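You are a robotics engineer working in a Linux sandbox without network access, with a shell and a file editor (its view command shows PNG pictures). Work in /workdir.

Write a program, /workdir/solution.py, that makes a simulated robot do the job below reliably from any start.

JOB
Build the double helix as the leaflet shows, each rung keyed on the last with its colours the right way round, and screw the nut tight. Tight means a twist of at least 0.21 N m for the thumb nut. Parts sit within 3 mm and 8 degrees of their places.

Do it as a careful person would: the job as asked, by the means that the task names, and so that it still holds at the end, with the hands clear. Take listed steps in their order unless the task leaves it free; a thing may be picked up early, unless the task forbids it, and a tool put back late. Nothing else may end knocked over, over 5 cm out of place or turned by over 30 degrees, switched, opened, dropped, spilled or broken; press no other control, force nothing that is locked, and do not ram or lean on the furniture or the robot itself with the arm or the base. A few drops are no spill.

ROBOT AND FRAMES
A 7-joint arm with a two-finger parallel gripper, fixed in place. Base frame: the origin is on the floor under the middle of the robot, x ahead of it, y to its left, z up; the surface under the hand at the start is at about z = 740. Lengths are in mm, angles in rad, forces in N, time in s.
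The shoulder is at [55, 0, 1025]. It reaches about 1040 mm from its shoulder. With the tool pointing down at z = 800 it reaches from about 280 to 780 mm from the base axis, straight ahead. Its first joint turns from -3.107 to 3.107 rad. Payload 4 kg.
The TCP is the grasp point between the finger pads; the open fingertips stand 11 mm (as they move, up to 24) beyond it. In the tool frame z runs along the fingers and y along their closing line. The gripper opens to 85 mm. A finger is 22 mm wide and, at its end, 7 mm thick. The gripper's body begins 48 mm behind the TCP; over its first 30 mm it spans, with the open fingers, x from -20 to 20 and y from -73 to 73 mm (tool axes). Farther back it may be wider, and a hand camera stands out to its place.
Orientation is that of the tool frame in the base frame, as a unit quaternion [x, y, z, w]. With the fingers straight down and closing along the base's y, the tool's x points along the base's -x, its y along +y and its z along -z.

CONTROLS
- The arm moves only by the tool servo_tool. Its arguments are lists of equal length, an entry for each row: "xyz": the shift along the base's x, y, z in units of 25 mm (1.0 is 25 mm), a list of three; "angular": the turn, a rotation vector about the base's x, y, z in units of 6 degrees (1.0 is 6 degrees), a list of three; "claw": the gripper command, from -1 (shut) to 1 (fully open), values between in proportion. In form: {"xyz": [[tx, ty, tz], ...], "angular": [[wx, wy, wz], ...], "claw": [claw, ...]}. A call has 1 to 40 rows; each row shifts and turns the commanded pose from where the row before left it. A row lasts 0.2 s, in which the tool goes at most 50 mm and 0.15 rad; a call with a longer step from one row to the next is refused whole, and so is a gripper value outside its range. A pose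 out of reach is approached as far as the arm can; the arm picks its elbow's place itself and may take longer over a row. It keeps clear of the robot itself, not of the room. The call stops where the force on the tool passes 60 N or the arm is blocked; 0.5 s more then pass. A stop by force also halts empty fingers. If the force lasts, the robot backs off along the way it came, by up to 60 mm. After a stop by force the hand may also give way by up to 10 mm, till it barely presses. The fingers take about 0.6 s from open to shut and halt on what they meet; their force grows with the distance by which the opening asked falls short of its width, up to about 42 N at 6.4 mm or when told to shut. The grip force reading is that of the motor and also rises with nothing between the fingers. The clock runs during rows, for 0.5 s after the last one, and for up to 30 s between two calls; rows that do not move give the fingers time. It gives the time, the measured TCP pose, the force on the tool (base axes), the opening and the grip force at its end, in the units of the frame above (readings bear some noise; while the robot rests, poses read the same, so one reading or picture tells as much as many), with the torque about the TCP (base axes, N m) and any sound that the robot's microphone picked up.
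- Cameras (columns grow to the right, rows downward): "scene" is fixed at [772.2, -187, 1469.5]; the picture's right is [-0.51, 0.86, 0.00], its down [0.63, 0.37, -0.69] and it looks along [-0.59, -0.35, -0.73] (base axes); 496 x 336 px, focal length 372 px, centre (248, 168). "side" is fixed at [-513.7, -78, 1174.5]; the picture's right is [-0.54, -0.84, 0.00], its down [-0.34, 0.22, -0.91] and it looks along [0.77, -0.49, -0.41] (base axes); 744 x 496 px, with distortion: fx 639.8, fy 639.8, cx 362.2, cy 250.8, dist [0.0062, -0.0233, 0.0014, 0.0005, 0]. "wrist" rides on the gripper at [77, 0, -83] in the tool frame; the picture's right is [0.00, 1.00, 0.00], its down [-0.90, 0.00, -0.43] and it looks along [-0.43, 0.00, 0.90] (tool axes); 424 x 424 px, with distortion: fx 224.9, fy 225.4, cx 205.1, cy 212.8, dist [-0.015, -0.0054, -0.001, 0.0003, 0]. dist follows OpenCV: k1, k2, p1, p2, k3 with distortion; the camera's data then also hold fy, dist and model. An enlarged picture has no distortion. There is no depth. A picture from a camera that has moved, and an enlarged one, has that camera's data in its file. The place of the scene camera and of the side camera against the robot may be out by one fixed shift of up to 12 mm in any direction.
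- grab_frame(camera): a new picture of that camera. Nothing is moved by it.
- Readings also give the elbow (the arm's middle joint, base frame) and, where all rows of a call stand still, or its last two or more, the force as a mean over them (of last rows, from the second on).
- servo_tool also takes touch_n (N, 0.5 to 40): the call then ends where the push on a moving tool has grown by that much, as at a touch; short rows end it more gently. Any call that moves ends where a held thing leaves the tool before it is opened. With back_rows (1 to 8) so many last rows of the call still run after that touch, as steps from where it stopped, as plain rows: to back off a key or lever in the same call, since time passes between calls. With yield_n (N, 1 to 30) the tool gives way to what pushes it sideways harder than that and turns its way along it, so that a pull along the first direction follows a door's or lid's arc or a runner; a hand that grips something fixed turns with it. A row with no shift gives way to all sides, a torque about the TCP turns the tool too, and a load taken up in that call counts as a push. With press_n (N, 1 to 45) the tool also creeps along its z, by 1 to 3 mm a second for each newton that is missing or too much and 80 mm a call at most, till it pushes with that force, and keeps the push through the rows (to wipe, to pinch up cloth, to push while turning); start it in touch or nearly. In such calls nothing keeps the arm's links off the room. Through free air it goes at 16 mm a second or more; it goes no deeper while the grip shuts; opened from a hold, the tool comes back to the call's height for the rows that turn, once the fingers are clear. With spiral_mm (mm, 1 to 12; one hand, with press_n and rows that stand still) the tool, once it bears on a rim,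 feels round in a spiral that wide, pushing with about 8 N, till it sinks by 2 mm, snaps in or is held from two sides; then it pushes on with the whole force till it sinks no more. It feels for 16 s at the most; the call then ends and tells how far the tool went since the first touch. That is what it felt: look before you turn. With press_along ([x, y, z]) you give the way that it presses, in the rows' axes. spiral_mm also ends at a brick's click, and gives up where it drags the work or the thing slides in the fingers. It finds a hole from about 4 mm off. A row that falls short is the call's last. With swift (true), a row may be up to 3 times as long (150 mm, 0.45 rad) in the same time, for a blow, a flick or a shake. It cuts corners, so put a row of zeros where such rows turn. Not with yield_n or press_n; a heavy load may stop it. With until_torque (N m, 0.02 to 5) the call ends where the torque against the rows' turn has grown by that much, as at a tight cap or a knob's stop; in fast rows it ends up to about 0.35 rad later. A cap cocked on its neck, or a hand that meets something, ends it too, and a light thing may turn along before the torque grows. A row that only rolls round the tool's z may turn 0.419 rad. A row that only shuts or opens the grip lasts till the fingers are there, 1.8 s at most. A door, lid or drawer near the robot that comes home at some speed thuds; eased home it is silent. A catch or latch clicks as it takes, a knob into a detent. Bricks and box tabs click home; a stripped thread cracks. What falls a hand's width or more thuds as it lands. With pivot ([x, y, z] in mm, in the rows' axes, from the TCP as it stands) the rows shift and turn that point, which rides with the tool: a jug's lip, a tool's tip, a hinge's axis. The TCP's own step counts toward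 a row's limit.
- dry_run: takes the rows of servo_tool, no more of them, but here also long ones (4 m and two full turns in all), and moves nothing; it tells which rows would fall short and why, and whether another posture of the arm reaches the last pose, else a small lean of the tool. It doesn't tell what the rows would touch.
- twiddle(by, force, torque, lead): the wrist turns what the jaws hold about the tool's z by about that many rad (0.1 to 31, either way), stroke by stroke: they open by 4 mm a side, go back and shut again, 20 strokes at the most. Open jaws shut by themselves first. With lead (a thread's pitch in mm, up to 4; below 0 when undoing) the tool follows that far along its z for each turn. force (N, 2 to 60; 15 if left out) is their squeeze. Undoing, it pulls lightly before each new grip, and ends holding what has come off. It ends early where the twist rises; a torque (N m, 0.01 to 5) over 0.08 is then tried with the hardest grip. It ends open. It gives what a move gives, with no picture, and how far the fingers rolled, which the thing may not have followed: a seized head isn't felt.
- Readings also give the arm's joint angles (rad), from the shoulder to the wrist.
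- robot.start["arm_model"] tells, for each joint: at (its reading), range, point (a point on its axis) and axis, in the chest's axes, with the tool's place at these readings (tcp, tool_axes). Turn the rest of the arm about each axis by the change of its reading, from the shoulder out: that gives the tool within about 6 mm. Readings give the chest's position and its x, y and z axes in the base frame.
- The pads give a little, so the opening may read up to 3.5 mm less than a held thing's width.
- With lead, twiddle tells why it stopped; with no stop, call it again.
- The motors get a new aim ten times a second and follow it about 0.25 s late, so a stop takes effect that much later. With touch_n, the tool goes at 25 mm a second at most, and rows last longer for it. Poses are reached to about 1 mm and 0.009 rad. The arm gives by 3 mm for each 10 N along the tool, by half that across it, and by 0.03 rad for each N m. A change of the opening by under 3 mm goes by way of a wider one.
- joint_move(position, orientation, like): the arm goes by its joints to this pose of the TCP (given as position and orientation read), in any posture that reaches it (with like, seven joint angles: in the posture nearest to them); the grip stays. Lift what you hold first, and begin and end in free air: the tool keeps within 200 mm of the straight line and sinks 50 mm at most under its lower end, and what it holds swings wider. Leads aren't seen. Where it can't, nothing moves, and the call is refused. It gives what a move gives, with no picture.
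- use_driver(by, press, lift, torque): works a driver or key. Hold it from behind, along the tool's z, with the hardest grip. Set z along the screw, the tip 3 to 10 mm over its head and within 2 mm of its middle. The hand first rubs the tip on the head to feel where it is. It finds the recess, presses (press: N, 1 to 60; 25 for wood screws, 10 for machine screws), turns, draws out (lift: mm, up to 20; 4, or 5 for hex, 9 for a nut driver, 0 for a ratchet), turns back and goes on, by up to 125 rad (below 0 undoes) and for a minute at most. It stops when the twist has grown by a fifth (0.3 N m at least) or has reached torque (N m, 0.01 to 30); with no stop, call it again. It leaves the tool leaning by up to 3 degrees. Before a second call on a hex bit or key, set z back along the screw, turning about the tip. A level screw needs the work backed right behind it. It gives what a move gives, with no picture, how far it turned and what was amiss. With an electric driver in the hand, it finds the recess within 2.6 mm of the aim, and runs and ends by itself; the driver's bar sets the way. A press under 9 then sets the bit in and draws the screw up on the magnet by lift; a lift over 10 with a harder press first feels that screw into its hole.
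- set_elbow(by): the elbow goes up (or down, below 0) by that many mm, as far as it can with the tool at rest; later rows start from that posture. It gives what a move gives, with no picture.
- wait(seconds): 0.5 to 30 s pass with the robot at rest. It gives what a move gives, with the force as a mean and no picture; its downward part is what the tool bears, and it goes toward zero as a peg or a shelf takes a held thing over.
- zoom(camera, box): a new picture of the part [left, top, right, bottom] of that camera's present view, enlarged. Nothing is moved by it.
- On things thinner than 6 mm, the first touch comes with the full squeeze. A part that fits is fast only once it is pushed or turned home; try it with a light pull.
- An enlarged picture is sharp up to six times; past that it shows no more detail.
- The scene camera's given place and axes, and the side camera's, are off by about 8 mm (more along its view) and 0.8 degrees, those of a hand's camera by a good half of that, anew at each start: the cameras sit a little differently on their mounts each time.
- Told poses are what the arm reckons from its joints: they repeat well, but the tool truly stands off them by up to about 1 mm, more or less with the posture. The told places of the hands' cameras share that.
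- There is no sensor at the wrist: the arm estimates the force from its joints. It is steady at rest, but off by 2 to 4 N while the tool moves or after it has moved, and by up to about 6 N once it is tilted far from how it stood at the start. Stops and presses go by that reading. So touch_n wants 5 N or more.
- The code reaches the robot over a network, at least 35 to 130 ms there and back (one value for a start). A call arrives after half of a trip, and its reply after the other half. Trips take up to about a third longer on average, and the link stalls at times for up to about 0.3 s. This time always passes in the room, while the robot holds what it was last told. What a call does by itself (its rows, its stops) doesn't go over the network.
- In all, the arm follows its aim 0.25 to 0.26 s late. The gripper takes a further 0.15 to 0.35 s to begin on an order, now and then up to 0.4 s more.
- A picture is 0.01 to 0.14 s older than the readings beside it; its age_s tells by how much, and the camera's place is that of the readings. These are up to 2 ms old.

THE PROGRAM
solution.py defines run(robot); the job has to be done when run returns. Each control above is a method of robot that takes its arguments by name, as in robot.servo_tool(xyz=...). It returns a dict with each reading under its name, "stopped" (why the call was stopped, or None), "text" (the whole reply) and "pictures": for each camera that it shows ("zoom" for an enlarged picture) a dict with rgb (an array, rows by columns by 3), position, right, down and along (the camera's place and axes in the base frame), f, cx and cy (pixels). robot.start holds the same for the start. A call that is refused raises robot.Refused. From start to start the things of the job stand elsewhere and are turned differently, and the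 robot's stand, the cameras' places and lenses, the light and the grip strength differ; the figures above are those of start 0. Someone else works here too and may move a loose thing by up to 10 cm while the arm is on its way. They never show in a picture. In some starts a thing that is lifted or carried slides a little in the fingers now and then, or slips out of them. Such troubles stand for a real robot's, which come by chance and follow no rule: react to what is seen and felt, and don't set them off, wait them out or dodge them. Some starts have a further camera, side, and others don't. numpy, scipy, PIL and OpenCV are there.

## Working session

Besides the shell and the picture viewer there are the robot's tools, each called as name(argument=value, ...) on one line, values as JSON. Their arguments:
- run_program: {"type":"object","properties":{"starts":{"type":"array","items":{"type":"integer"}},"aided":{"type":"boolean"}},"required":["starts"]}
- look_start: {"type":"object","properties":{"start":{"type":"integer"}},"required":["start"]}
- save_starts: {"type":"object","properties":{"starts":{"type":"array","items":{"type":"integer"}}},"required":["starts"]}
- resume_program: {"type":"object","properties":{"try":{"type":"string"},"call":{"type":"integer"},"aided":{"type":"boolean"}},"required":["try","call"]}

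Start 0 reads:
time: 0.0
position: [37.6, -444.8, 1001.2]
orientation: [0.0, 1.0, 0.0, 0.0]
force: [0.0, 0.0, 0.0]
ft_torque: [0.0, 0.0, 0.0]
opening: 85.2
gripper_force: 0.0
joint angles: [-1.62, 0.363, 0.007, 1.555, -0.003, 1.222, -1.515]
elbow: [47.0, -149.2, 1418.0]
chest position: [-0.0, 0.1, 1024.9]
chest axes: [[1.0, -0.0002, 0.0], [0.0002, 1.0, 0.0], [0.0, 0.0, 1.0]]
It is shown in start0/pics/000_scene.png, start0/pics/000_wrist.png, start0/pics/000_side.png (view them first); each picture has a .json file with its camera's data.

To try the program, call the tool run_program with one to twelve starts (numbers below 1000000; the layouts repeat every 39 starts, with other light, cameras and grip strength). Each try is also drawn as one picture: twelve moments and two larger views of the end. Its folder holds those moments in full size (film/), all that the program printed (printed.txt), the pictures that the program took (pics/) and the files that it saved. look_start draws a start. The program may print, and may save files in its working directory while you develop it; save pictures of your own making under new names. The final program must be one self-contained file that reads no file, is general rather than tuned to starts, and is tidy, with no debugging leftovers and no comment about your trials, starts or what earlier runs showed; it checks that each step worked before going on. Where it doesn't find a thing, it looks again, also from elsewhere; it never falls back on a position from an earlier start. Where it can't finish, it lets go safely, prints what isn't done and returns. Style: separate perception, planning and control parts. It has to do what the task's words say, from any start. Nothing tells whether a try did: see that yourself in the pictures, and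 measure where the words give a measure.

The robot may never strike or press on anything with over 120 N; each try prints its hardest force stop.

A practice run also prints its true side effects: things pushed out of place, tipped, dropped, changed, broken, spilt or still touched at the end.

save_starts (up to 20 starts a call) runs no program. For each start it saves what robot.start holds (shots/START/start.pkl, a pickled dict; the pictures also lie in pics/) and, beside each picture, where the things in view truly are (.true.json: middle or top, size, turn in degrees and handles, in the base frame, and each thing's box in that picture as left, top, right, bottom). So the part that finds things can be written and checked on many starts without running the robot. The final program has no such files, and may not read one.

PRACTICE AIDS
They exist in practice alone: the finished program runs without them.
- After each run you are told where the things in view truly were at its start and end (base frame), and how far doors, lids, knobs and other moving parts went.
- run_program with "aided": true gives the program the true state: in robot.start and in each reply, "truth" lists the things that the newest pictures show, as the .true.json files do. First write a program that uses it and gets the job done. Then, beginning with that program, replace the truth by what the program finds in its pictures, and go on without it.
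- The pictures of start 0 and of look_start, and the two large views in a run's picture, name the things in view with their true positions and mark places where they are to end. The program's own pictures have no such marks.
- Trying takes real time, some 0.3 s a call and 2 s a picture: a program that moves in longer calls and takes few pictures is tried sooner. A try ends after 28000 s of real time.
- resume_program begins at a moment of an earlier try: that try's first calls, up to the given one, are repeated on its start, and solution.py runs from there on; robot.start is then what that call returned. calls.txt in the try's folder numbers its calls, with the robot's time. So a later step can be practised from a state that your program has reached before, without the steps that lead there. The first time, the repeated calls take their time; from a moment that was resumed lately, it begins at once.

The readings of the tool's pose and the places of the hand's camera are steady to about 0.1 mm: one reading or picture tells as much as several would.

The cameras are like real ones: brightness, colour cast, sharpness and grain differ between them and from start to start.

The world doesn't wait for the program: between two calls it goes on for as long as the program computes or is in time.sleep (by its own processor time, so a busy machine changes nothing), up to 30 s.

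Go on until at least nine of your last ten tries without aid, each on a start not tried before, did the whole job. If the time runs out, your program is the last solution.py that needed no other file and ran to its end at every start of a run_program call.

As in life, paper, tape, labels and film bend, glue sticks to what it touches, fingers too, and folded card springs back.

```bash
cd /workdir; ls -laR . | head -50; cat start0/pics/*.json; nproc; free -g; python3 -c "import sys, numpy, scipy, cv2; print(sys.version, numpy.__version__, scipy.__version__, cv2.__version__)"
```

```text
.:
total 16
drwxr-xr-x  4 agent agent 4096 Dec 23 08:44 .
drwxr-xr-x 22 root  root  4096 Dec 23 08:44 ..
drwxr-xr-x  2 agent agent 4096 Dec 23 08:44 pics
drwxr-xr-x  3 agent agent 4096 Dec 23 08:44 start0

./pics:
total 8
drwxr-xr-x 2 agent agent 4096 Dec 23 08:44 .
drwxr-xr-x 4 agent agent 4096 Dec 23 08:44 ..

./start0:
total 12
drwxr-xr-x 3 agent agent 4096 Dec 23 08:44 .
drwxr-xr-x 4 agent agent 4096 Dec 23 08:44 ..
drwxr-xr-x 2 agent agent 4096 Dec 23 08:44 pics

./start0/pics:
total 1060
drwxr-xr-x 2 agent agent   4096 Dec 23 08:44 .
drwxr-xr-x 3 agent agent   4096 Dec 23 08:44 ..
-rw-r--r-- 1 agent agent    194 Jan  1  1970 000_scene.json
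-rw-r--r-- 1 agent agent 286526 Jan  1  1970 000_scene.png
-rw-r--r-- 1 agent agent    276 Jan  1  1970 000_side.json
-rw-r--r-- 1 agent agent 502266 Jan  1  1970 000_side.png
-rw-r--r-- 1 agent agent    273 Jan  1  1970 000_wrist.json
-rw-r--r-- 1 agent agent 272082 Jan  1  1970 000_wrist.png
{"position": [772.2, -187.0, 1469.5], "right": [-0.5066, 0.8622, 0.0], "down": [0.6268, 0.3683, -0.6867], "along": [-0.592, -0.3479, -0.727], "f": 372.5, "cx": 248.0, "cy": 168.0, "age_s": 0.03}{"position": [-513.7, -78.0, 1174.5], "right": [-0.5366, -0.8439, 0.0], "down": [-0.3428, 0.2179, -0.9138], "along": [0.7711, -0.4903, -0.4062], "f": 639.8, "cx": 362.2, "cy": 250.8, "fy": 639.8, "dist": [0.0062, -0.0233, 0.0014, 0.0005, 0], "model": "radial", "age_s": 0.037}{"position": [-39.6, -444.7, 1084.2], "right": [0.0004, 1.0, -0.0001], "down": [0.9026, -0.0003, 0.4306], "along": [0.4306, -0.0003, -0.9026], "f": 224.9, "cx": 205.1, "cy": 212.8, "fy": 225.4, "dist": [-0.015, -0.0054, -0.001, 0.0003, 0], "model": "radial", "age_s": 0.03}2
               total        used        free      shared  buff/cache   available
Mem:               3           0           3           0           0           3
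Swap:              0           0           0
3.13.15 (main, Aug  5 2026, 12:25:43) [GCC 15.3.0] 2.3.5 1.16.1 4.12.0
```

View /workdir/start0/pics/000_scene.png

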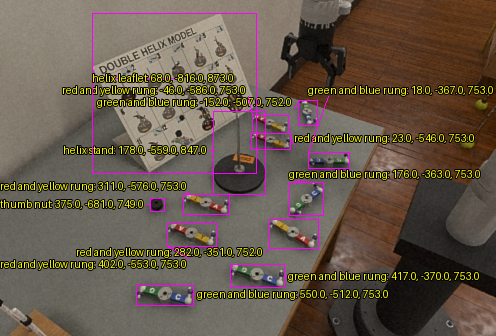

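View /workdir/start0/pics/000_wrist.png

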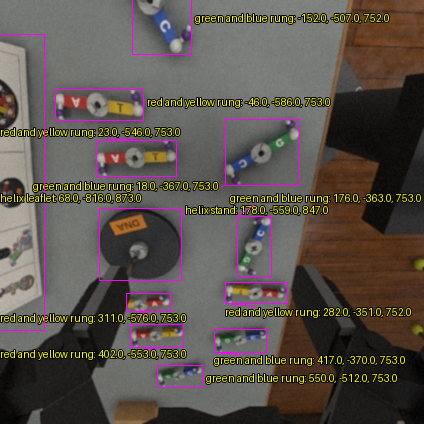

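View /workdir/start0/pics/000_side.png

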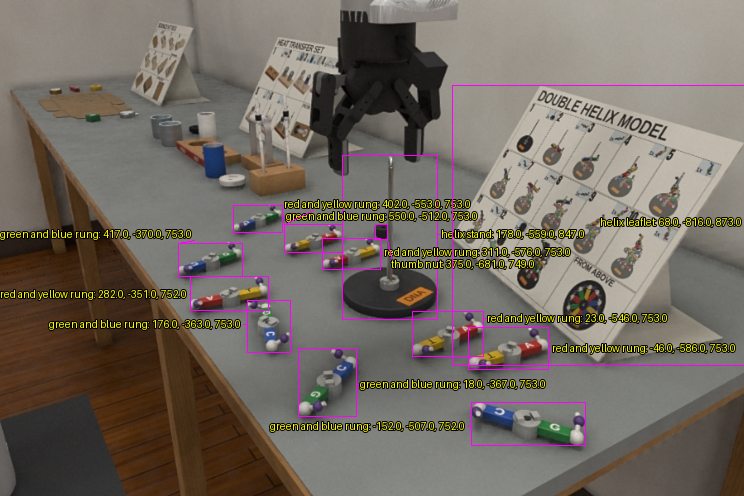

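save_starts(starts=[0,1,2,3,4,5,6,7,8,9,10,11,12,13,14,15,16,17,18,19])

```text
shots/0: start.pkl, pics/000_scene.true.json, pics/000_wrist.true.json, pics/000_side.true.json
shots/1: start.pkl, pics/000_scene.true.json, pics/000_wrist.true.json, pics/000_side.true.json
shots/2: start.pkl, pics/000_scene.true.json, pics/000_wrist.true.json, pics/000_side.true.json
shots/3: start.pkl, pics/000_scene.true.json, pics/000_wrist.true.json, pics/000_side.true.json
shots/4: start.pkl, pics/000_scene.true.json, pics/000_wrist.true.json, pics/000_side.true.json
shots/5: start.pkl, pics/000_scene.true.json, pics/000_wrist.true.json, pics/000_side.true.json
shots/6: start.pkl, pics/000_scene.true.json, pics/000_wrist.true.json, pics/000_side.true.json
shots/7: start.pkl, pics/000_scene.true.json, pics/000_wrist.true.json, pics/000_side.true.json
shots/8: start.pkl, pics/000_scene.true.json, pics/000_wrist.true.json, pics/000_side.true.json
shots/9: start.pkl, pics/000_scene.true.json, pics/000_wrist.true.json, pics/000_side.true.json
shots/10: start.pkl, pics/000_scene.true.json, pics/000_wrist.true.json, pics/000_side.true.json
shots/11: start.pkl, pics/000_scene.true.json, pics/000_wrist.true.json, pics/000_side.true.json
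shots/12: start.pkl, pics/000_scene.true.json, pics/000_wrist.true.json, pics/000_side.true.json
shots/13: start.pkl, pics/000_scene.true.json, pics/000_wrist.true.json, pics/000_side.true.json
shots/14: start.pkl, pics/000_scene.true.json, pics/000_wrist.true.json, pics/000_side.true.json
shots/15: start.pkl, pics/000_scene.true.json, pics/000_wrist.true.json, pics/000_side.true.json
shots/16: start.pkl, pics/000_scene.true.json, pics/000_wrist.true.json, pics/000_side.true.json
shots/17: start.pkl, pics/000_scene.true.json, pics/000_wrist.true.json, pics/000_side.true.json
shots/18: start.pkl, pics/000_scene.true.json, pics/000_wrist.true.json, pics/000_side.true.json
shots/19: start.pkl, pics/000_scene.true.json, pics/000_wrist.true.json, pics/000_side.true.json
```

```bash
cd /workdir; ls -R shots | head -40; ls pics | head; cat shots/0/pics/*scene.true.json
```

```text
shots:
0
1
10
11
12
13
14
15
16
17
18
19
2
3
4
5
6
7
8
9

shots/0:
pics
start.pkl

shots/0/pics:
000_scene.json
000_scene.png
000_scene.true.json
000_side.json
000_side.png
000_side.true.json
000_wrist.json
000_wrist.png
000_wrist.true.json

shots/1:
pics
start.pkl
{"time_s": 0.0, "things": [{"name": "helix stand", "centre": [178.0, -559.0, 847.0], "size": [140.0, 140.0, 214.0], "yaw": -75.0, "tilt": 0, "foot_top_z": [740.0, 954.0], "box": [213, 111, 265, 194]}, {"name": "red and yellow rung", "centre": [282.0, -351.0, 752.0], "size": [115.0, 44.0, 25.0], "yaw": 82.0, "tilt": 0, "foot_top_z": [740.0, 765.0], "box": [269, 219, 318, 248]}, {"name": "green and blue rung", "centre": [-152.0, -507.0, 752.0], "size": [115.0, 44.0, 25.0], "yaw": -149.0, "tilt": 0, "foot_top_z": [740.0, 765.0], "box": [298, 100, 317, 125]}, {"name": "red and yellow rung", "centre": [23.0, -546.0, 753.0], "size": [115.0, 44.0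, 25.0], "yaw": -89.0, "tilt": 0, "foot_top_z": [740.0, 765.0], "box": [251, 133, 290, 149]}, {"name": "green and blue rung", "centre": [550.0, -512.0, 753.0], "size": [115.0, 44.0, 25.0], "yaw": -75.0, "tilt": 0, "foot_top_z": [740.0, 765.0], "box": [136, 285, 193, 305]}, {"name": "green and blue rung", "centre": [176.0, -363.0, 753.0], "size": [115.0, 44.0, 25.0], "yaw": -20.0, "tilt": 0, "foot_top_z": [740.0, 765.0], "box": [289, 182, 323, 215]}, {"name": "red and yellow rung", "centre": [311.0, -576.0, 753.0], "size": [115.0, 44.0, 25.0], "yaw": 95.0, "tilt": 0, "foot_top_z": [740.0, 765.0], "box": [183, 194, 229, 214]}, {"name": "green and blue rung", "centre": [18.0, -367.0, 753.0], "size": [115.0, 44.0, 25.0], "yaw": 120.0, "tilt": 0, "foot_top_z": [740.0, 765.0], "box": [308, 152, 349, 168]}, {"name": "red and yellow rung", "centre": [-46.0, -586.0, 753.0], "size": [115.0, 44.0, 25.0], "yaw": -98.0, "tilt": 0, "foot_top_z": [740.0, 765.0], "box": [252, 115, 288, 133]}, {"name": "red and yellow rung", "centre": [402.0, -553.0, 753.0], "size": [115.0, 44.0, 25.0], "yaw": -86.0, "tilt": 0, "foot_top_z": [740.0, 765.0], "box": [167, 223, 216, 246]}, {"name": "green and blue rung", "centre": [417.0, -370.0, 753.0], "size": [115.0, 44.0, 25.0], "yaw": -81.0, "tilt": 0, "foot_top_z": [740.0, 765.0], "box": [230, 264, 284, 287]}, {"name": "thumb nut", "centre": [375.0, -681.0, 749.0], "size": [32.0, 32.0, 19.0], "yaw": 58.0, "tilt": 0, "foot_top_z": [740.0, 759.0], "box": [150, 198, 164, 211]}, {"name": "helix leaflet", "centre": [68.0, -816.0, 873.0], "size": [420.0, 193.0, 265.0], "yaw": 166.0, "tilt": 0, "foot_top_z": [740.0, 1005.0], "box": [92, 13, 256, 173]}]}
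```

```bash
cd /workdir; python3 -c "
import pickle, json, numpy as np
s=pickle.load(open('shots/0/start.pkl','rb'))
for k,v in s.items():
    if k=='pictures':
        for c,p in v.items(): print(c,{a:(b.shape if a=='rgb' else b) for a,b in p.items()})
    else: print(k,v)
for i in range(20):
    s=pickle.load(open(f'shots/{i}/start.pkl','rb'))
    print(i,s['position'],s['orientation'],list(s['pictures']), s['pictures']['scene']['position'], s['pictures']['scene']['rgb'].shape, s['pictures']['wrist']['f'], s['pictures']['wrist']['rgb'].shape)
    T={}
    for c in s['pictures']:
        for t in json.load(open(f'shots/{i}/pics/000_{c}.true.json'))['things']:
            T[(t['name'],tuple(t['centre']))]=t
    for t in T.values():
        if 'rung' not in t['name']: print('   ',t['name'],t['centre'],t['size'],t['yaw'])
    print('   ',[(t['name'][0],t['centre'][:2],t['yaw']) for t in T.values() if 'rung' in t['name']])
"
```

```text
stopped None
text time: 0.0
position: [37.6, -444.8, 1001.2]
orientation: [0.0, 1.0, 0.0, 0.0]
force: [0.0, 0.0, 0.0]
ft_torque: [0.0, 0.0, 0.0]
opening: 85.2
gripper_force: 0.0
joint angles: [-1.62, 0.363, 0.007, 1.555, -0.003, 1.222, -1.515]
elbow: [47.0, -149.2, 1418.0]
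chest position: [-0.0, 0.1, 1024.9]
chest axes: [[1.0, -0.0002, 0.0], [0.0002, 1.0, 0.0], [0.0, 0.0, 1.0]]
time 0.0
position [37.6, -444.8, 1001.2]
orientation [0.0, 1.0, 0.0, 0.0]
force [0.0, 0.0, 0.0]
ft_torque [0.0, 0.0, 0.0]
opening 85.2
gripper_force 0.0
joint angles [-1.62, 0.363, 0.007, 1.555, -0.003, 1.222, -1.515]
elbow [47.0, -149.2, 1418.0]
chest position [-0.0, 0.1, 1024.9]
chest axes [[1.0, -0.0002, 0.0], [0.0002, 1.0, 0.0], [0.0, 0.0, 1.0]]
scene {'position': array([ 772.2, -187. , 1469.5]), 'right': array([-0.5066,  0.8622,  0.    ]), 'down': array([ 0.6268,  0.3683, -0.6867]), 'along': array([-0.592 , -0.3479, -0.727 ]), 'f': 372.5, 'cx': 248.0, 'cy': 168.0, 'age_s': 0.03, 'rgb': (336, 496, 3)}
wrist {'position': array([ -39.6, -444.7, 1084.2]), 'right': array([ 4.e-04,  1.e+00, -1.e-04]), 'down': array([ 9.026e-01, -3.000e-04,  4.306e-01]), 'along': array([ 4.306e-01, -3.000e-04, -9.026e-01]), 'f': 224.9, 'cx': 205.1, 'cy': 212.8, 'fy': 225.4, 'dist': array([-0.015 , -0.0054, -0.001 ,  0.0003,  0.    ]), 'model': 'radial', 'age_s': 0.03, 'rgb': (424, 424, 3)}
side {'position': array([-513.7,  -78. , 1174.5]), 'right': array([-0.5366, -0.8439,  0.    ]), 'down': array([-0.3428,  0.2179, -0.9138]), 'along': array([ 0.7711, -0.4903, -0.4062]), 'f': 639.8, 'cx': 362.2, 'cy': 250.8, 'fy': 639.8, 'dist': array([ 0.0062, -0.0233,  0.0014,  0.0005,  0.    ]), 'model': 'radial', 'age_s': 0.037, 'rgb': (496, 744, 3)}
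arm_model {'at': [-1.61932, 0.36373, 0.00716, 1.55544, -0.00314, 1.22225, -1.5146], 'range': [[-3.05433, 3.05433], [-2.19911, 2.19911], [-3.05433, 3.05433], [0.03491, 2.53073], [-3.05433, 3.05433], [-2.04204, 2.04204], [-3.05433, 3.05433]], 'point': [[60.0, 0.0, -128.4], [54.6, 0.3, 0.0], [44.6, -74.2, 196.6], [47.4, -149.3, 393.2], [42.7, -345.3, 322.0], [37.3, -444.7, 285.8], [37.6, -444.7, 118.4]], 'axis': [[0.0, 0.0, 1.0], [0.9988, -0.0486, 0.0], [0.0173, 0.3554, -0.9346], [0.9985, -0.0552, -0.0025], [0.0527, 0.9384, 0.3415], [0.9984, -0.0563, 0.0005], [-0.0005, 0.0002, 1.0]], 'slides': [False, False, False, False, False, False, False], 'tcp': [37.6, -444.7, -23.7], 'tool_axes': [[-1.0, 0.0001, -0.0005], [0.0001, 1.0, -0.0002], [0.0005, -0.0002, -1.0]]}
0 [37.6, -444.8, 1001.2] [0.0, 1.0, 0.0, 0.0] ['scene', 'wrist', 'side'] [ 772.2 -187.  1469.5] (336, 496, 3) 224.9 (424, 424, 3)
    helix stand [178.0, -559.0, 847.0] [140.0, 140.0, 214.0] -75.0
    thumb nut [375.0, -681.0, 749.0] [32.0, 32.0, 19.0] 58.0
    helix leaflet [68.0, -816.0, 873.0] [420.0, 193.0, 265.0] 166.0
    [('r', [282.0, -351.0], 82.0), ('g', [-152.0, -507.0], -149.0), ('r', [23.0, -546.0], -89.0), ('g', [550.0, -512.0], -75.0), ('g', [176.0, -363.0], -20.0), ('r', [311.0, -576.0], 95.0), ('g', [18.0, -367.0], 120.0), ('r', [-46.0, -586.0], -98.0), ('r', [402.0, -553.0], -86.0), ('g', [417.0, -370.0], -81.0)]
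1 [338.2, -311.4, 1058.3] [0.0, 1.0, 0.0, 0.0] ['scene', 'wrist', 'side'] [-449.   156.8 1763.5] (336, 496, 3) 224.9 (424, 424, 3)
    helix stand [77.0, -396.0, 847.0] [140.0, 140.0, 214.0] 87.0
    thumb nut [361.0, -494.0, 749.0] [32.0, 32.0, 19.0] -55.0
    [('r', [213.0, -369.0], -94.0), ('g', [-213.0, -458.0], 91.0), ('r', [-12.0, -562.0], -99.0), ('g', [423.0, -351.0], -135.0), ('g', [-54.0, -400.0], -86.0), ('r', [162.0, -567.0], 89.0), ('g', [-131.0, -355.0], 101.0), ('r', [-102.0, -558.0], -100.0), ('r', [286.0, -539.0], -77.0), ('g', [312.0, -389.0], -105.0)]
2 [138.0, -438.8, 1027.7] [0.0, 1.0, 0.0, 0.0] ['scene', 'wrist', 'side'] [ 710.4 -266.7 1462.8] (336, 496, 3) 224.9 (424, 424, 3)
    helix stand [184.0, -646.0, 847.0] [140.0, 140.0, 214.0] 4.0
    thumb nut [469.0, -712.0, 749.0] [32.0, 32.0, 19.0] 24.0
    [('r', [209.0, -478.0], -109.0), ('g', [-133.0, -615.0], 58.0), ('r', [37.0, -647.0], -104.0), ('g', [477.0, -543.0], -102.0), ('g', [59.0, -500.0], -103.0), ('r', [307.0, -634.0], 81.0), ('g', [-67.0, -471.0], 101.0), ('r', [-40.0, -650.0], -93.0), ('r', [387.0, -654.0], -84.0), ('g', [319.0, -474.0], -76.0)]
3 [32.9, -374.6, 1096.6] [0.0, 1.0, 0.0, 0.0] ['scene', 'wrist', 'side'] [ 717.4 -420.  1504.6] (336, 496, 3) 224.9 (424, 424, 3)
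    helix stand [122.0, -459.0, 847.0] [140.0, 140.0, 214.0] -97.0
    thumb nut [453.0, -573.0, 749.0] [32.0, 32.0, 19.0] 29.0
    [('r', [258.0, -404.0], -76.0), ('g', [-201.0, -480.0], 167.0), ('r', [49.0, -670.0], -82.0), ('g', [415.0, -447.0], 101.0), ('g', [-21.0, -444.0], -84.0), ('r', [153.0, -669.0], 119.0), ('g', [-91.0, -424.0], 86.0), ('r', [-80.0, -641.0], -118.0), ('r', [331.0, -651.0], -70.0), ('g', [331.0, -497.0], -89.0)]
4 [536.3, 86.2, 989.1] [-0.001, 1.0, 0.0, 0.0] ['scene', 'wrist', 'side'] [ 813.9  124.9 1579.5] (336, 496, 3) 224.9 (424, 424, 3)
    helix stand [554.0, -394.0, 847.0] [140.0, 140.0, 214.0] -39.0
    thumb nut [770.0, -85.0, 749.0] [32.0, 32.0, 19.0] 115.0
    [('r', [529.0, -177.0], -43.0), ('g', [239.0, -538.0], -38.0), ('r', [433.0, -464.0], -47.0), ('g', [677.0, -35.0], 115.0), ('g', [372.0, -334.0], -10.0), ('r', [660.0, -321.0], 133.0), ('g', [246.0, -404.0], 145.0), ('r', [368.0, -508.0], -33.0), ('r', [712.0, -215.0], -26.0), ('g', [574.0, -118.0], -45.0)]
5 [367.9, -275.4, 1095.1] [0.0, 1.0, 0.0, 0.0] ['scene', 'wrist', 'side'] [-527.8 -358.  1651.4] (336, 496, 3) 224.9 (424, 424, 3)
    helix stand [441.0, -276.0, 847.0] [140.0, 140.0, 214.0] -118.0
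    thumb nut [655.0, -5.0, 749.0] [32.0, 32.0, 19.0] 130.0
    helix leaflet [586.0, -519.0, 873.0] [420.0, 193.0, 265.0] -145.0
    [('r', [330.0, -101.0], -71.0), ('g', [120.0, -368.0], 152.0), ('r', [342.0, -376.0], -46.0), ('g', [521.0, 59.0], 125.0), ('g', [233.0, -224.0], -41.0), ('r', [565.0, -216.0], 132.0), ('g', [183.0, -287.0], 144.0), ('r', [308.0, -478.0], -35.0), ('r', [646.0, -158.0], -43.0), ('g', [420.0, -49.0], -39.0)]
6 [432.7, -328.3, 1055.2] [0.0, 1.0, 0.0, 0.0] ['scene', 'wrist', 'side'] [-345.2 -422.5 1530. ] (336, 496, 3) 224.9 (424, 424, 3)
    helix stand [216.0, -550.0, 847.0] [140.0, 140.0, 214.0] -83.0
    thumb nut [589.0, -460.0, 749.0] [32.0, 32.0, 19.0] -137.0
    [('r', [251.0, -364.0], -57.0), ('g', [-90.0, -483.0], 114.0), ('r', [81.0, -534.0], -97.0), ('g', [510.0, -392.0], 92.0), ('g', [143.0, -395.0], -90.0), ('r', [351.0, -498.0], 94.0), ('g', [45.0, -365.0], 66.0), ('r', [-3.0, -553.0], -90.0), ('r', [474.0, -560.0], -119.0), ('g', [379.0, -354.0], -108.0)]
7 [187.9, -419.3, 1028.8] [0.0, 1.0, 0.0, 0.0] ['scene', 'wrist', 'side'] [-443.5   81.6 1735.3] (336, 496, 3) 224.9 (424, 424, 3)
    helix stand [168.0, -537.0, 847.0] [140.0, 140.0, 214.0] -170.0
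    thumb nut [556.0, -591.0, 749.0] [32.0, 32.0, 19.0] 103.0
    helix leaflet [284.0, -801.0, 873.0] [420.0, 193.0, 265.0] 173.0
    [('r', [312.0, -459.0], -93.0), ('g', [-163.0, -547.0], 89.0), ('r', [40.0, -602.0], -100.0), ('g', [519.0, -477.0], 119.0), ('g', [40.0, -441.0], -94.0), ('r', [302.0, -601.0], 83.0), ('g', [-70.0, -410.0], 64.0), ('r', [-38.0, -721.0], -88.0), ('r', [376.0, -594.0], -95.0), ('g', [388.0, -409.0], -78.0)]
8 [124.2, -442.9, 1024.7] [0.0, 1.0, 0.0, 0.0] ['scene', 'wrist', 'side'] [-753.9 -312.6 1579.3] (336, 496, 3) 224.9 (424, 424, 3)
    helix stand [233.0, -564.0, 847.0] [140.0, 140.0, 214.0] -178.0
    thumb nut [385.0, -699.0, 749.0] [32.0, 32.0, 19.0] -143.0
    [('r', [265.0, -413.0], -98.0), ('g', [-80.0, -447.0], 115.0), ('r', [93.0, -615.0], -85.0), ('g', [539.0, -511.0], 99.0), ('g', [99.0, -421.0], -107.0), ('r', [357.0, -567.0], 90.0), ('g', [20.0, -467.0], 86.0), ('r', [13.0, -606.0], -87.0), ('r', [471.0, -656.0], -71.0), ('g', [363.0, -432.0], -77.0)]
9 [503.8, -203.9, 1019.5] [-0.001, 1.0, 0.0, 0.0] ['scene', 'wrist', 'side'] [-201.9 -317.4 1449.2] (336, 496, 3) 224.9 (424, 424, 3)
    helix stand [462.0, -352.0, 847.0] [140.0, 140.0, 214.0] -140.0
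    thumb nut [644.0, 1.0, 749.0] [32.0, 32.0, 19.0] 31.0
    helix leaflet [651.0, -443.0, 873.0] [420.0, 193.0, 265.0] -135.0
    [('r', [392.0, -189.0], -59.0), ('g', [192.0, -502.0], -43.0), ('r', [391.0, -445.0], -45.0), ('g', [686.0, -97.0], 145.0), ('g', [282.0, -311.0], -54.0), ('r', [551.0, -262.0], 129.0), ('g', [225.0, -388.0], 112.0), ('r', [351.0, -552.0], -55.0), ('r', [639.0, -206.0], -34.0), ('g', [521.0, -76.0], -88.0)]
10 [459.7, 18.7, 1042.3] [0.0, 1.0, 0.0, 0.001] ['scene', 'wrist', 'side'] [-259.5 -422.6 1353.6] (336, 496, 3) 224.9 (424, 424, 3)
    helix stand [501.0, -393.0, 847.0] [140.0, 140.0, 214.0] -37.0
    thumb nut [794.0, -208.0, 749.0] [32.0, 32.0, 19.0] -138.0
    [('r', [475.0, -190.0], -49.0), ('g', [314.0, -651.0], 144.0), ('r', [419.0, -491.0], -56.0), ('g', [657.0, -116.0], 174.0), ('g', [320.0, -334.0], -76.0), ('r', [582.0, -290.0], 122.0), ('g', [214.0, -461.0], 124.0), ('r', [404.0, -628.0], -38.0), ('r', [720.0, -276.0], -27.0), ('g', [522.0, -131.0], -55.0)]
11 [237.0, -394.8, 995.0] [0.0, 1.0, 0.0, 0.0] ['scene', 'wrist', 'side'] [-422.9 -331.4 1529.7] (336, 496, 3) 224.9 (424, 424, 3)
    helix stand [133.0, -528.0, 847.0] [140.0, 140.0, 214.0] -82.0
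    thumb nut [473.0, -691.0, 749.0] [32.0, 32.0, 19.0] 108.0
    [('r', [260.0, -540.0], -91.0), ('g', [-186.0, -631.0], 82.0), ('r', [41.0, -716.0], -164.0), ('g', [433.0, -581.0], 94.0), ('g', [-7.0, -535.0], -71.0), ('r', [258.0, -684.0], 90.0), ('g', [-116.0, -548.0], 91.0), ('r', [-95.0, -690.0], -86.0), ('r', [334.0, -765.0], -94.0), ('g', [349.0, -506.0], -107.0)]
12 [-72.8, -453.9, 995.2] [0.0, 1.0, 0.0, 0.0] ['scene', 'wrist', 'side'] [ 899.6  -21.5 1680.2] (336, 496, 3) 224.9 (424, 424, 3)
    helix stand [181.0, -592.0, 847.0] [140.0, 140.0, 214.0] 101.0
    thumb nut [462.0, -584.0, 749.0] [32.0, 32.0, 19.0] -179.0
    [('r', [258.0, -414.0], -117.0), ('g', [-116.0, -464.0], 79.0), ('r', [44.0, -574.0], -82.0), ('g', [458.0, -426.0], 87.0), ('g', [58.0, -433.0], -175.0), ('r', [307.0, -607.0], 87.0), ('g', [-44.0, -445.0], 91.0), ('r', [-44.0, -644.0], -88.0), ('r', [399.0, -581.0], -91.0), ('g', [362.0, -397.0], -91.0)]
13 [-60.8, -371.3, 1060.0] [0.0, 1.0, -0.001, 0.0] ['scene', 'wrist', 'side'] [-573.6 -124.  1340.8] (336, 496, 3) 224.9 (424, 424, 3)
    helix stand [70.0, -383.0, 847.0] [140.0, 140.0, 214.0] -158.0
    thumb nut [467.0, -474.0, 749.0] [32.0, 32.0, 19.0] 35.0
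    [('r', [206.0, -375.0], -88.0), ('g', [-245.0, -549.0], 70.0), ('r', [40.0, -615.0], -122.0), ('g', [373.0, -442.0], 96.0), ('g', [-70.0, -389.0], -97.0), ('r', [201.0, -610.0], 71.0), ('g', [-176.0, -377.0], 97.0), ('r', [-80.0, -542.0], -112.0), ('r', [323.0, -584.0], -76.0), ('g', [271.0, -377.0], -93.0)]
14 [438.2, -47.2, 1043.7] [-0.001, 1.0, 0.0, 0.0] ['scene', 'wrist', 'side'] [-305.  -500.8 1439.8] (336, 496, 3) 224.9 (424, 424, 3)
    helix stand [409.0, -382.0, 847.0] [140.0, 140.0, 214.0] -58.0
    thumb nut [618.0, -96.0, 749.0] [32.0, 32.0, 19.0] 92.0
    short thermometer [843.0, -15.0, 848.0] [13.0, 15.0, 200.0] -135.0
    [('r', [365.0, -166.0], -45.0), ('g', [102.0, -544.0], 82.0), ('r', [330.0, -495.0], -43.0), ('g', [519.0, -51.0], 148.0), ('g', [222.0, -292.0], -66.0), ('r', [566.0, -328.0], 134.0), ('g', [138.0, -414.0], 132.0), ('r', [220.0, -520.0], -45.0), ('r', [582.0, -228.0], -45.0), ('g', [431.0, -85.0], -30.0)]
15 [379.1, -260.1, 1018.3] [-0.002, 1.0, 0.0, -0.001] ['scene', 'wrist', 'side'] [ 705.6 -435.2 1506.7] (336, 496, 3) 224.9 (424, 424, 3)
    helix stand [140.0, -688.0, 847.0] [140.0, 140.0, 214.0] 91.0
    thumb nut [425.0, -610.0, 749.0] [32.0, 32.0, 19.0] -82.0
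    [('r', [144.0, -478.0], -56.0), ('g', [-178.0, -572.0], 118.0), ('r', [13.0, -637.0], -85.0), ('g', [448.0, -463.0], 111.0), ('g', [9.0, -459.0], -84.0), ('r', [261.0, -667.0], 84.0), ('g', [-68.0, -484.0], 100.0), ('r', [-60.0, -685.0], -84.0), ('r', [353.0, -714.0], -77.0), ('g', [274.0, -470.0], -108.0)]
16 [-120.5, -410.4, 1027.5] [0.0, 1.0, -0.001, 0.001] ['scene', 'wrist', 'side'] [ 976.7 -399.5 1820.1] (336, 496, 3) 224.9 (424, 424, 3)
    helix stand [220.0, -411.0, 847.0] [140.0, 140.0, 214.0] -69.0
    thumb nut [525.0, -602.0, 749.0] [32.0, 32.0, 19.0] -113.0
    [('r', [359.0, -431.0], -92.0), ('g', [-95.0, -592.0], 82.0), ('r', [135.0, -596.0], -116.0), ('g', [524.0, -429.0], 119.0), ('g', [85.0, -445.0], -88.0), ('r', [268.0, -609.0], 66.0), ('g', [-7.0, -416.0], 88.0), ('r', [-7.0, -583.0], -81.0), ('r', [443.0, -581.0], -85.0), ('g', [435.0, -445.0], -94.0)]
17 [460.1, 5.3, 1084.0] [0.0, 1.0, 0.0, 0.0] ['scene', 'wrist', 'side'] [-125.1 -386.9 1542.4] (336, 496, 3) 224.9 (424, 424, 3)
    helix stand [492.0, -319.0, 847.0] [140.0, 140.0, 214.0] -158.0
    thumb nut [819.0, -101.0, 749.0] [32.0, 32.0, 19.0] -24.0
    [('r', [534.0, -166.0], -39.0), ('g', [291.0, -558.0], -96.0), ('r', [466.0, -501.0], -44.0), ('g', [718.0, -53.0], 149.0), ('g', [348.0, -369.0], -47.0), ('r', [639.0, -262.0], 131.0), ('g', [247.0, -414.0], 147.0), ('r', [396.0, -523.0], -48.0), ('r', [736.0, -206.0], -24.0), ('g', [611.0, -91.0], -56.0)]
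18 [-102.3, -448.4, 990.6] [-0.001, 1.0, -0.001, -0.001] ['scene', 'wrist', 'side'] [1067.1 -123.5 2232.4] (336, 496, 3) 224.9 (424, 424, 3)
    helix stand [169.0, -478.0, 847.0] [140.0, 140.0, 214.0] 172.0
    thumb nut [537.0, -631.0, 749.0] [32.0, 32.0, 19.0] 173.0
    helix leaflet [87.0, -797.0, 873.0] [420.0, 193.0, 265.0] 167.0
    [('r', [308.0, -388.0], -99.0), ('g', [-157.0, -577.0], -106.0), ('r', [37.0, -532.0], -101.0), ('g', [513.0, -410.0], -95.0), ('g', [36.0, -385.0], -89.0), ('r', [301.0, -528.0], 75.0), ('g', [-89.0, -387.0], 91.0), ('r', [-66.0, -545.0], -98.0), ('r', [434.0, -560.0], -94.0), ('g', [385.0, -373.0], -90.0)]
19 [217.0, -405.4, 1072.3] [0.0, 1.0, 0.0, 0.0] ['scene', 'wrist', 'side'] [1015.3   58.2 1520.7] (336, 496, 3) 224.9 (424, 424, 3)
    helix stand [174.0, -595.0, 847.0] [140.0, 140.0, 214.0] -6.0
    thumb nut [549.0, -568.0, 749.0] [32.0, 32.0, 19.0] 166.0
    [('r', [300.0, -472.0], -89.0), ('g', [-139.0, -635.0], 71.0), ('r', [51.0, -644.0], -82.0), ('g', [483.0, -459.0], 107.0), ('g', [37.0, -510.0], -86.0), ('r', [296.0, -631.0], 92.0), ('g', [-63.0, -493.0], 94.0), ('r', [-24.0, -702.0], -92.0), ('r', [420.0, -634.0], -83.0), ('g', [402.0, -478.0], -89.0)]
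```

```bash
cd /workdir; mkdir -p dev; python3 -c "
from PIL import Image
W=Image.new('RGB',(496*4,336*5))
for i in range(20):
    im=Image.open(f'shots/{i}/pics/000_scene.png'); W.paste(im,((i%4)*496,(i//4)*336))
W.save('dev/scenes.png')
W=Image.new('RGB',(424*5,424*4))
for i in range(20):
    im=Image.open(f'shots/{i}/pics/000_wrist.png'); W.paste(im,((i%5)*424,(i//5)*424))
W.save('dev/wrists.png')
"
```

```text
(no output)
```

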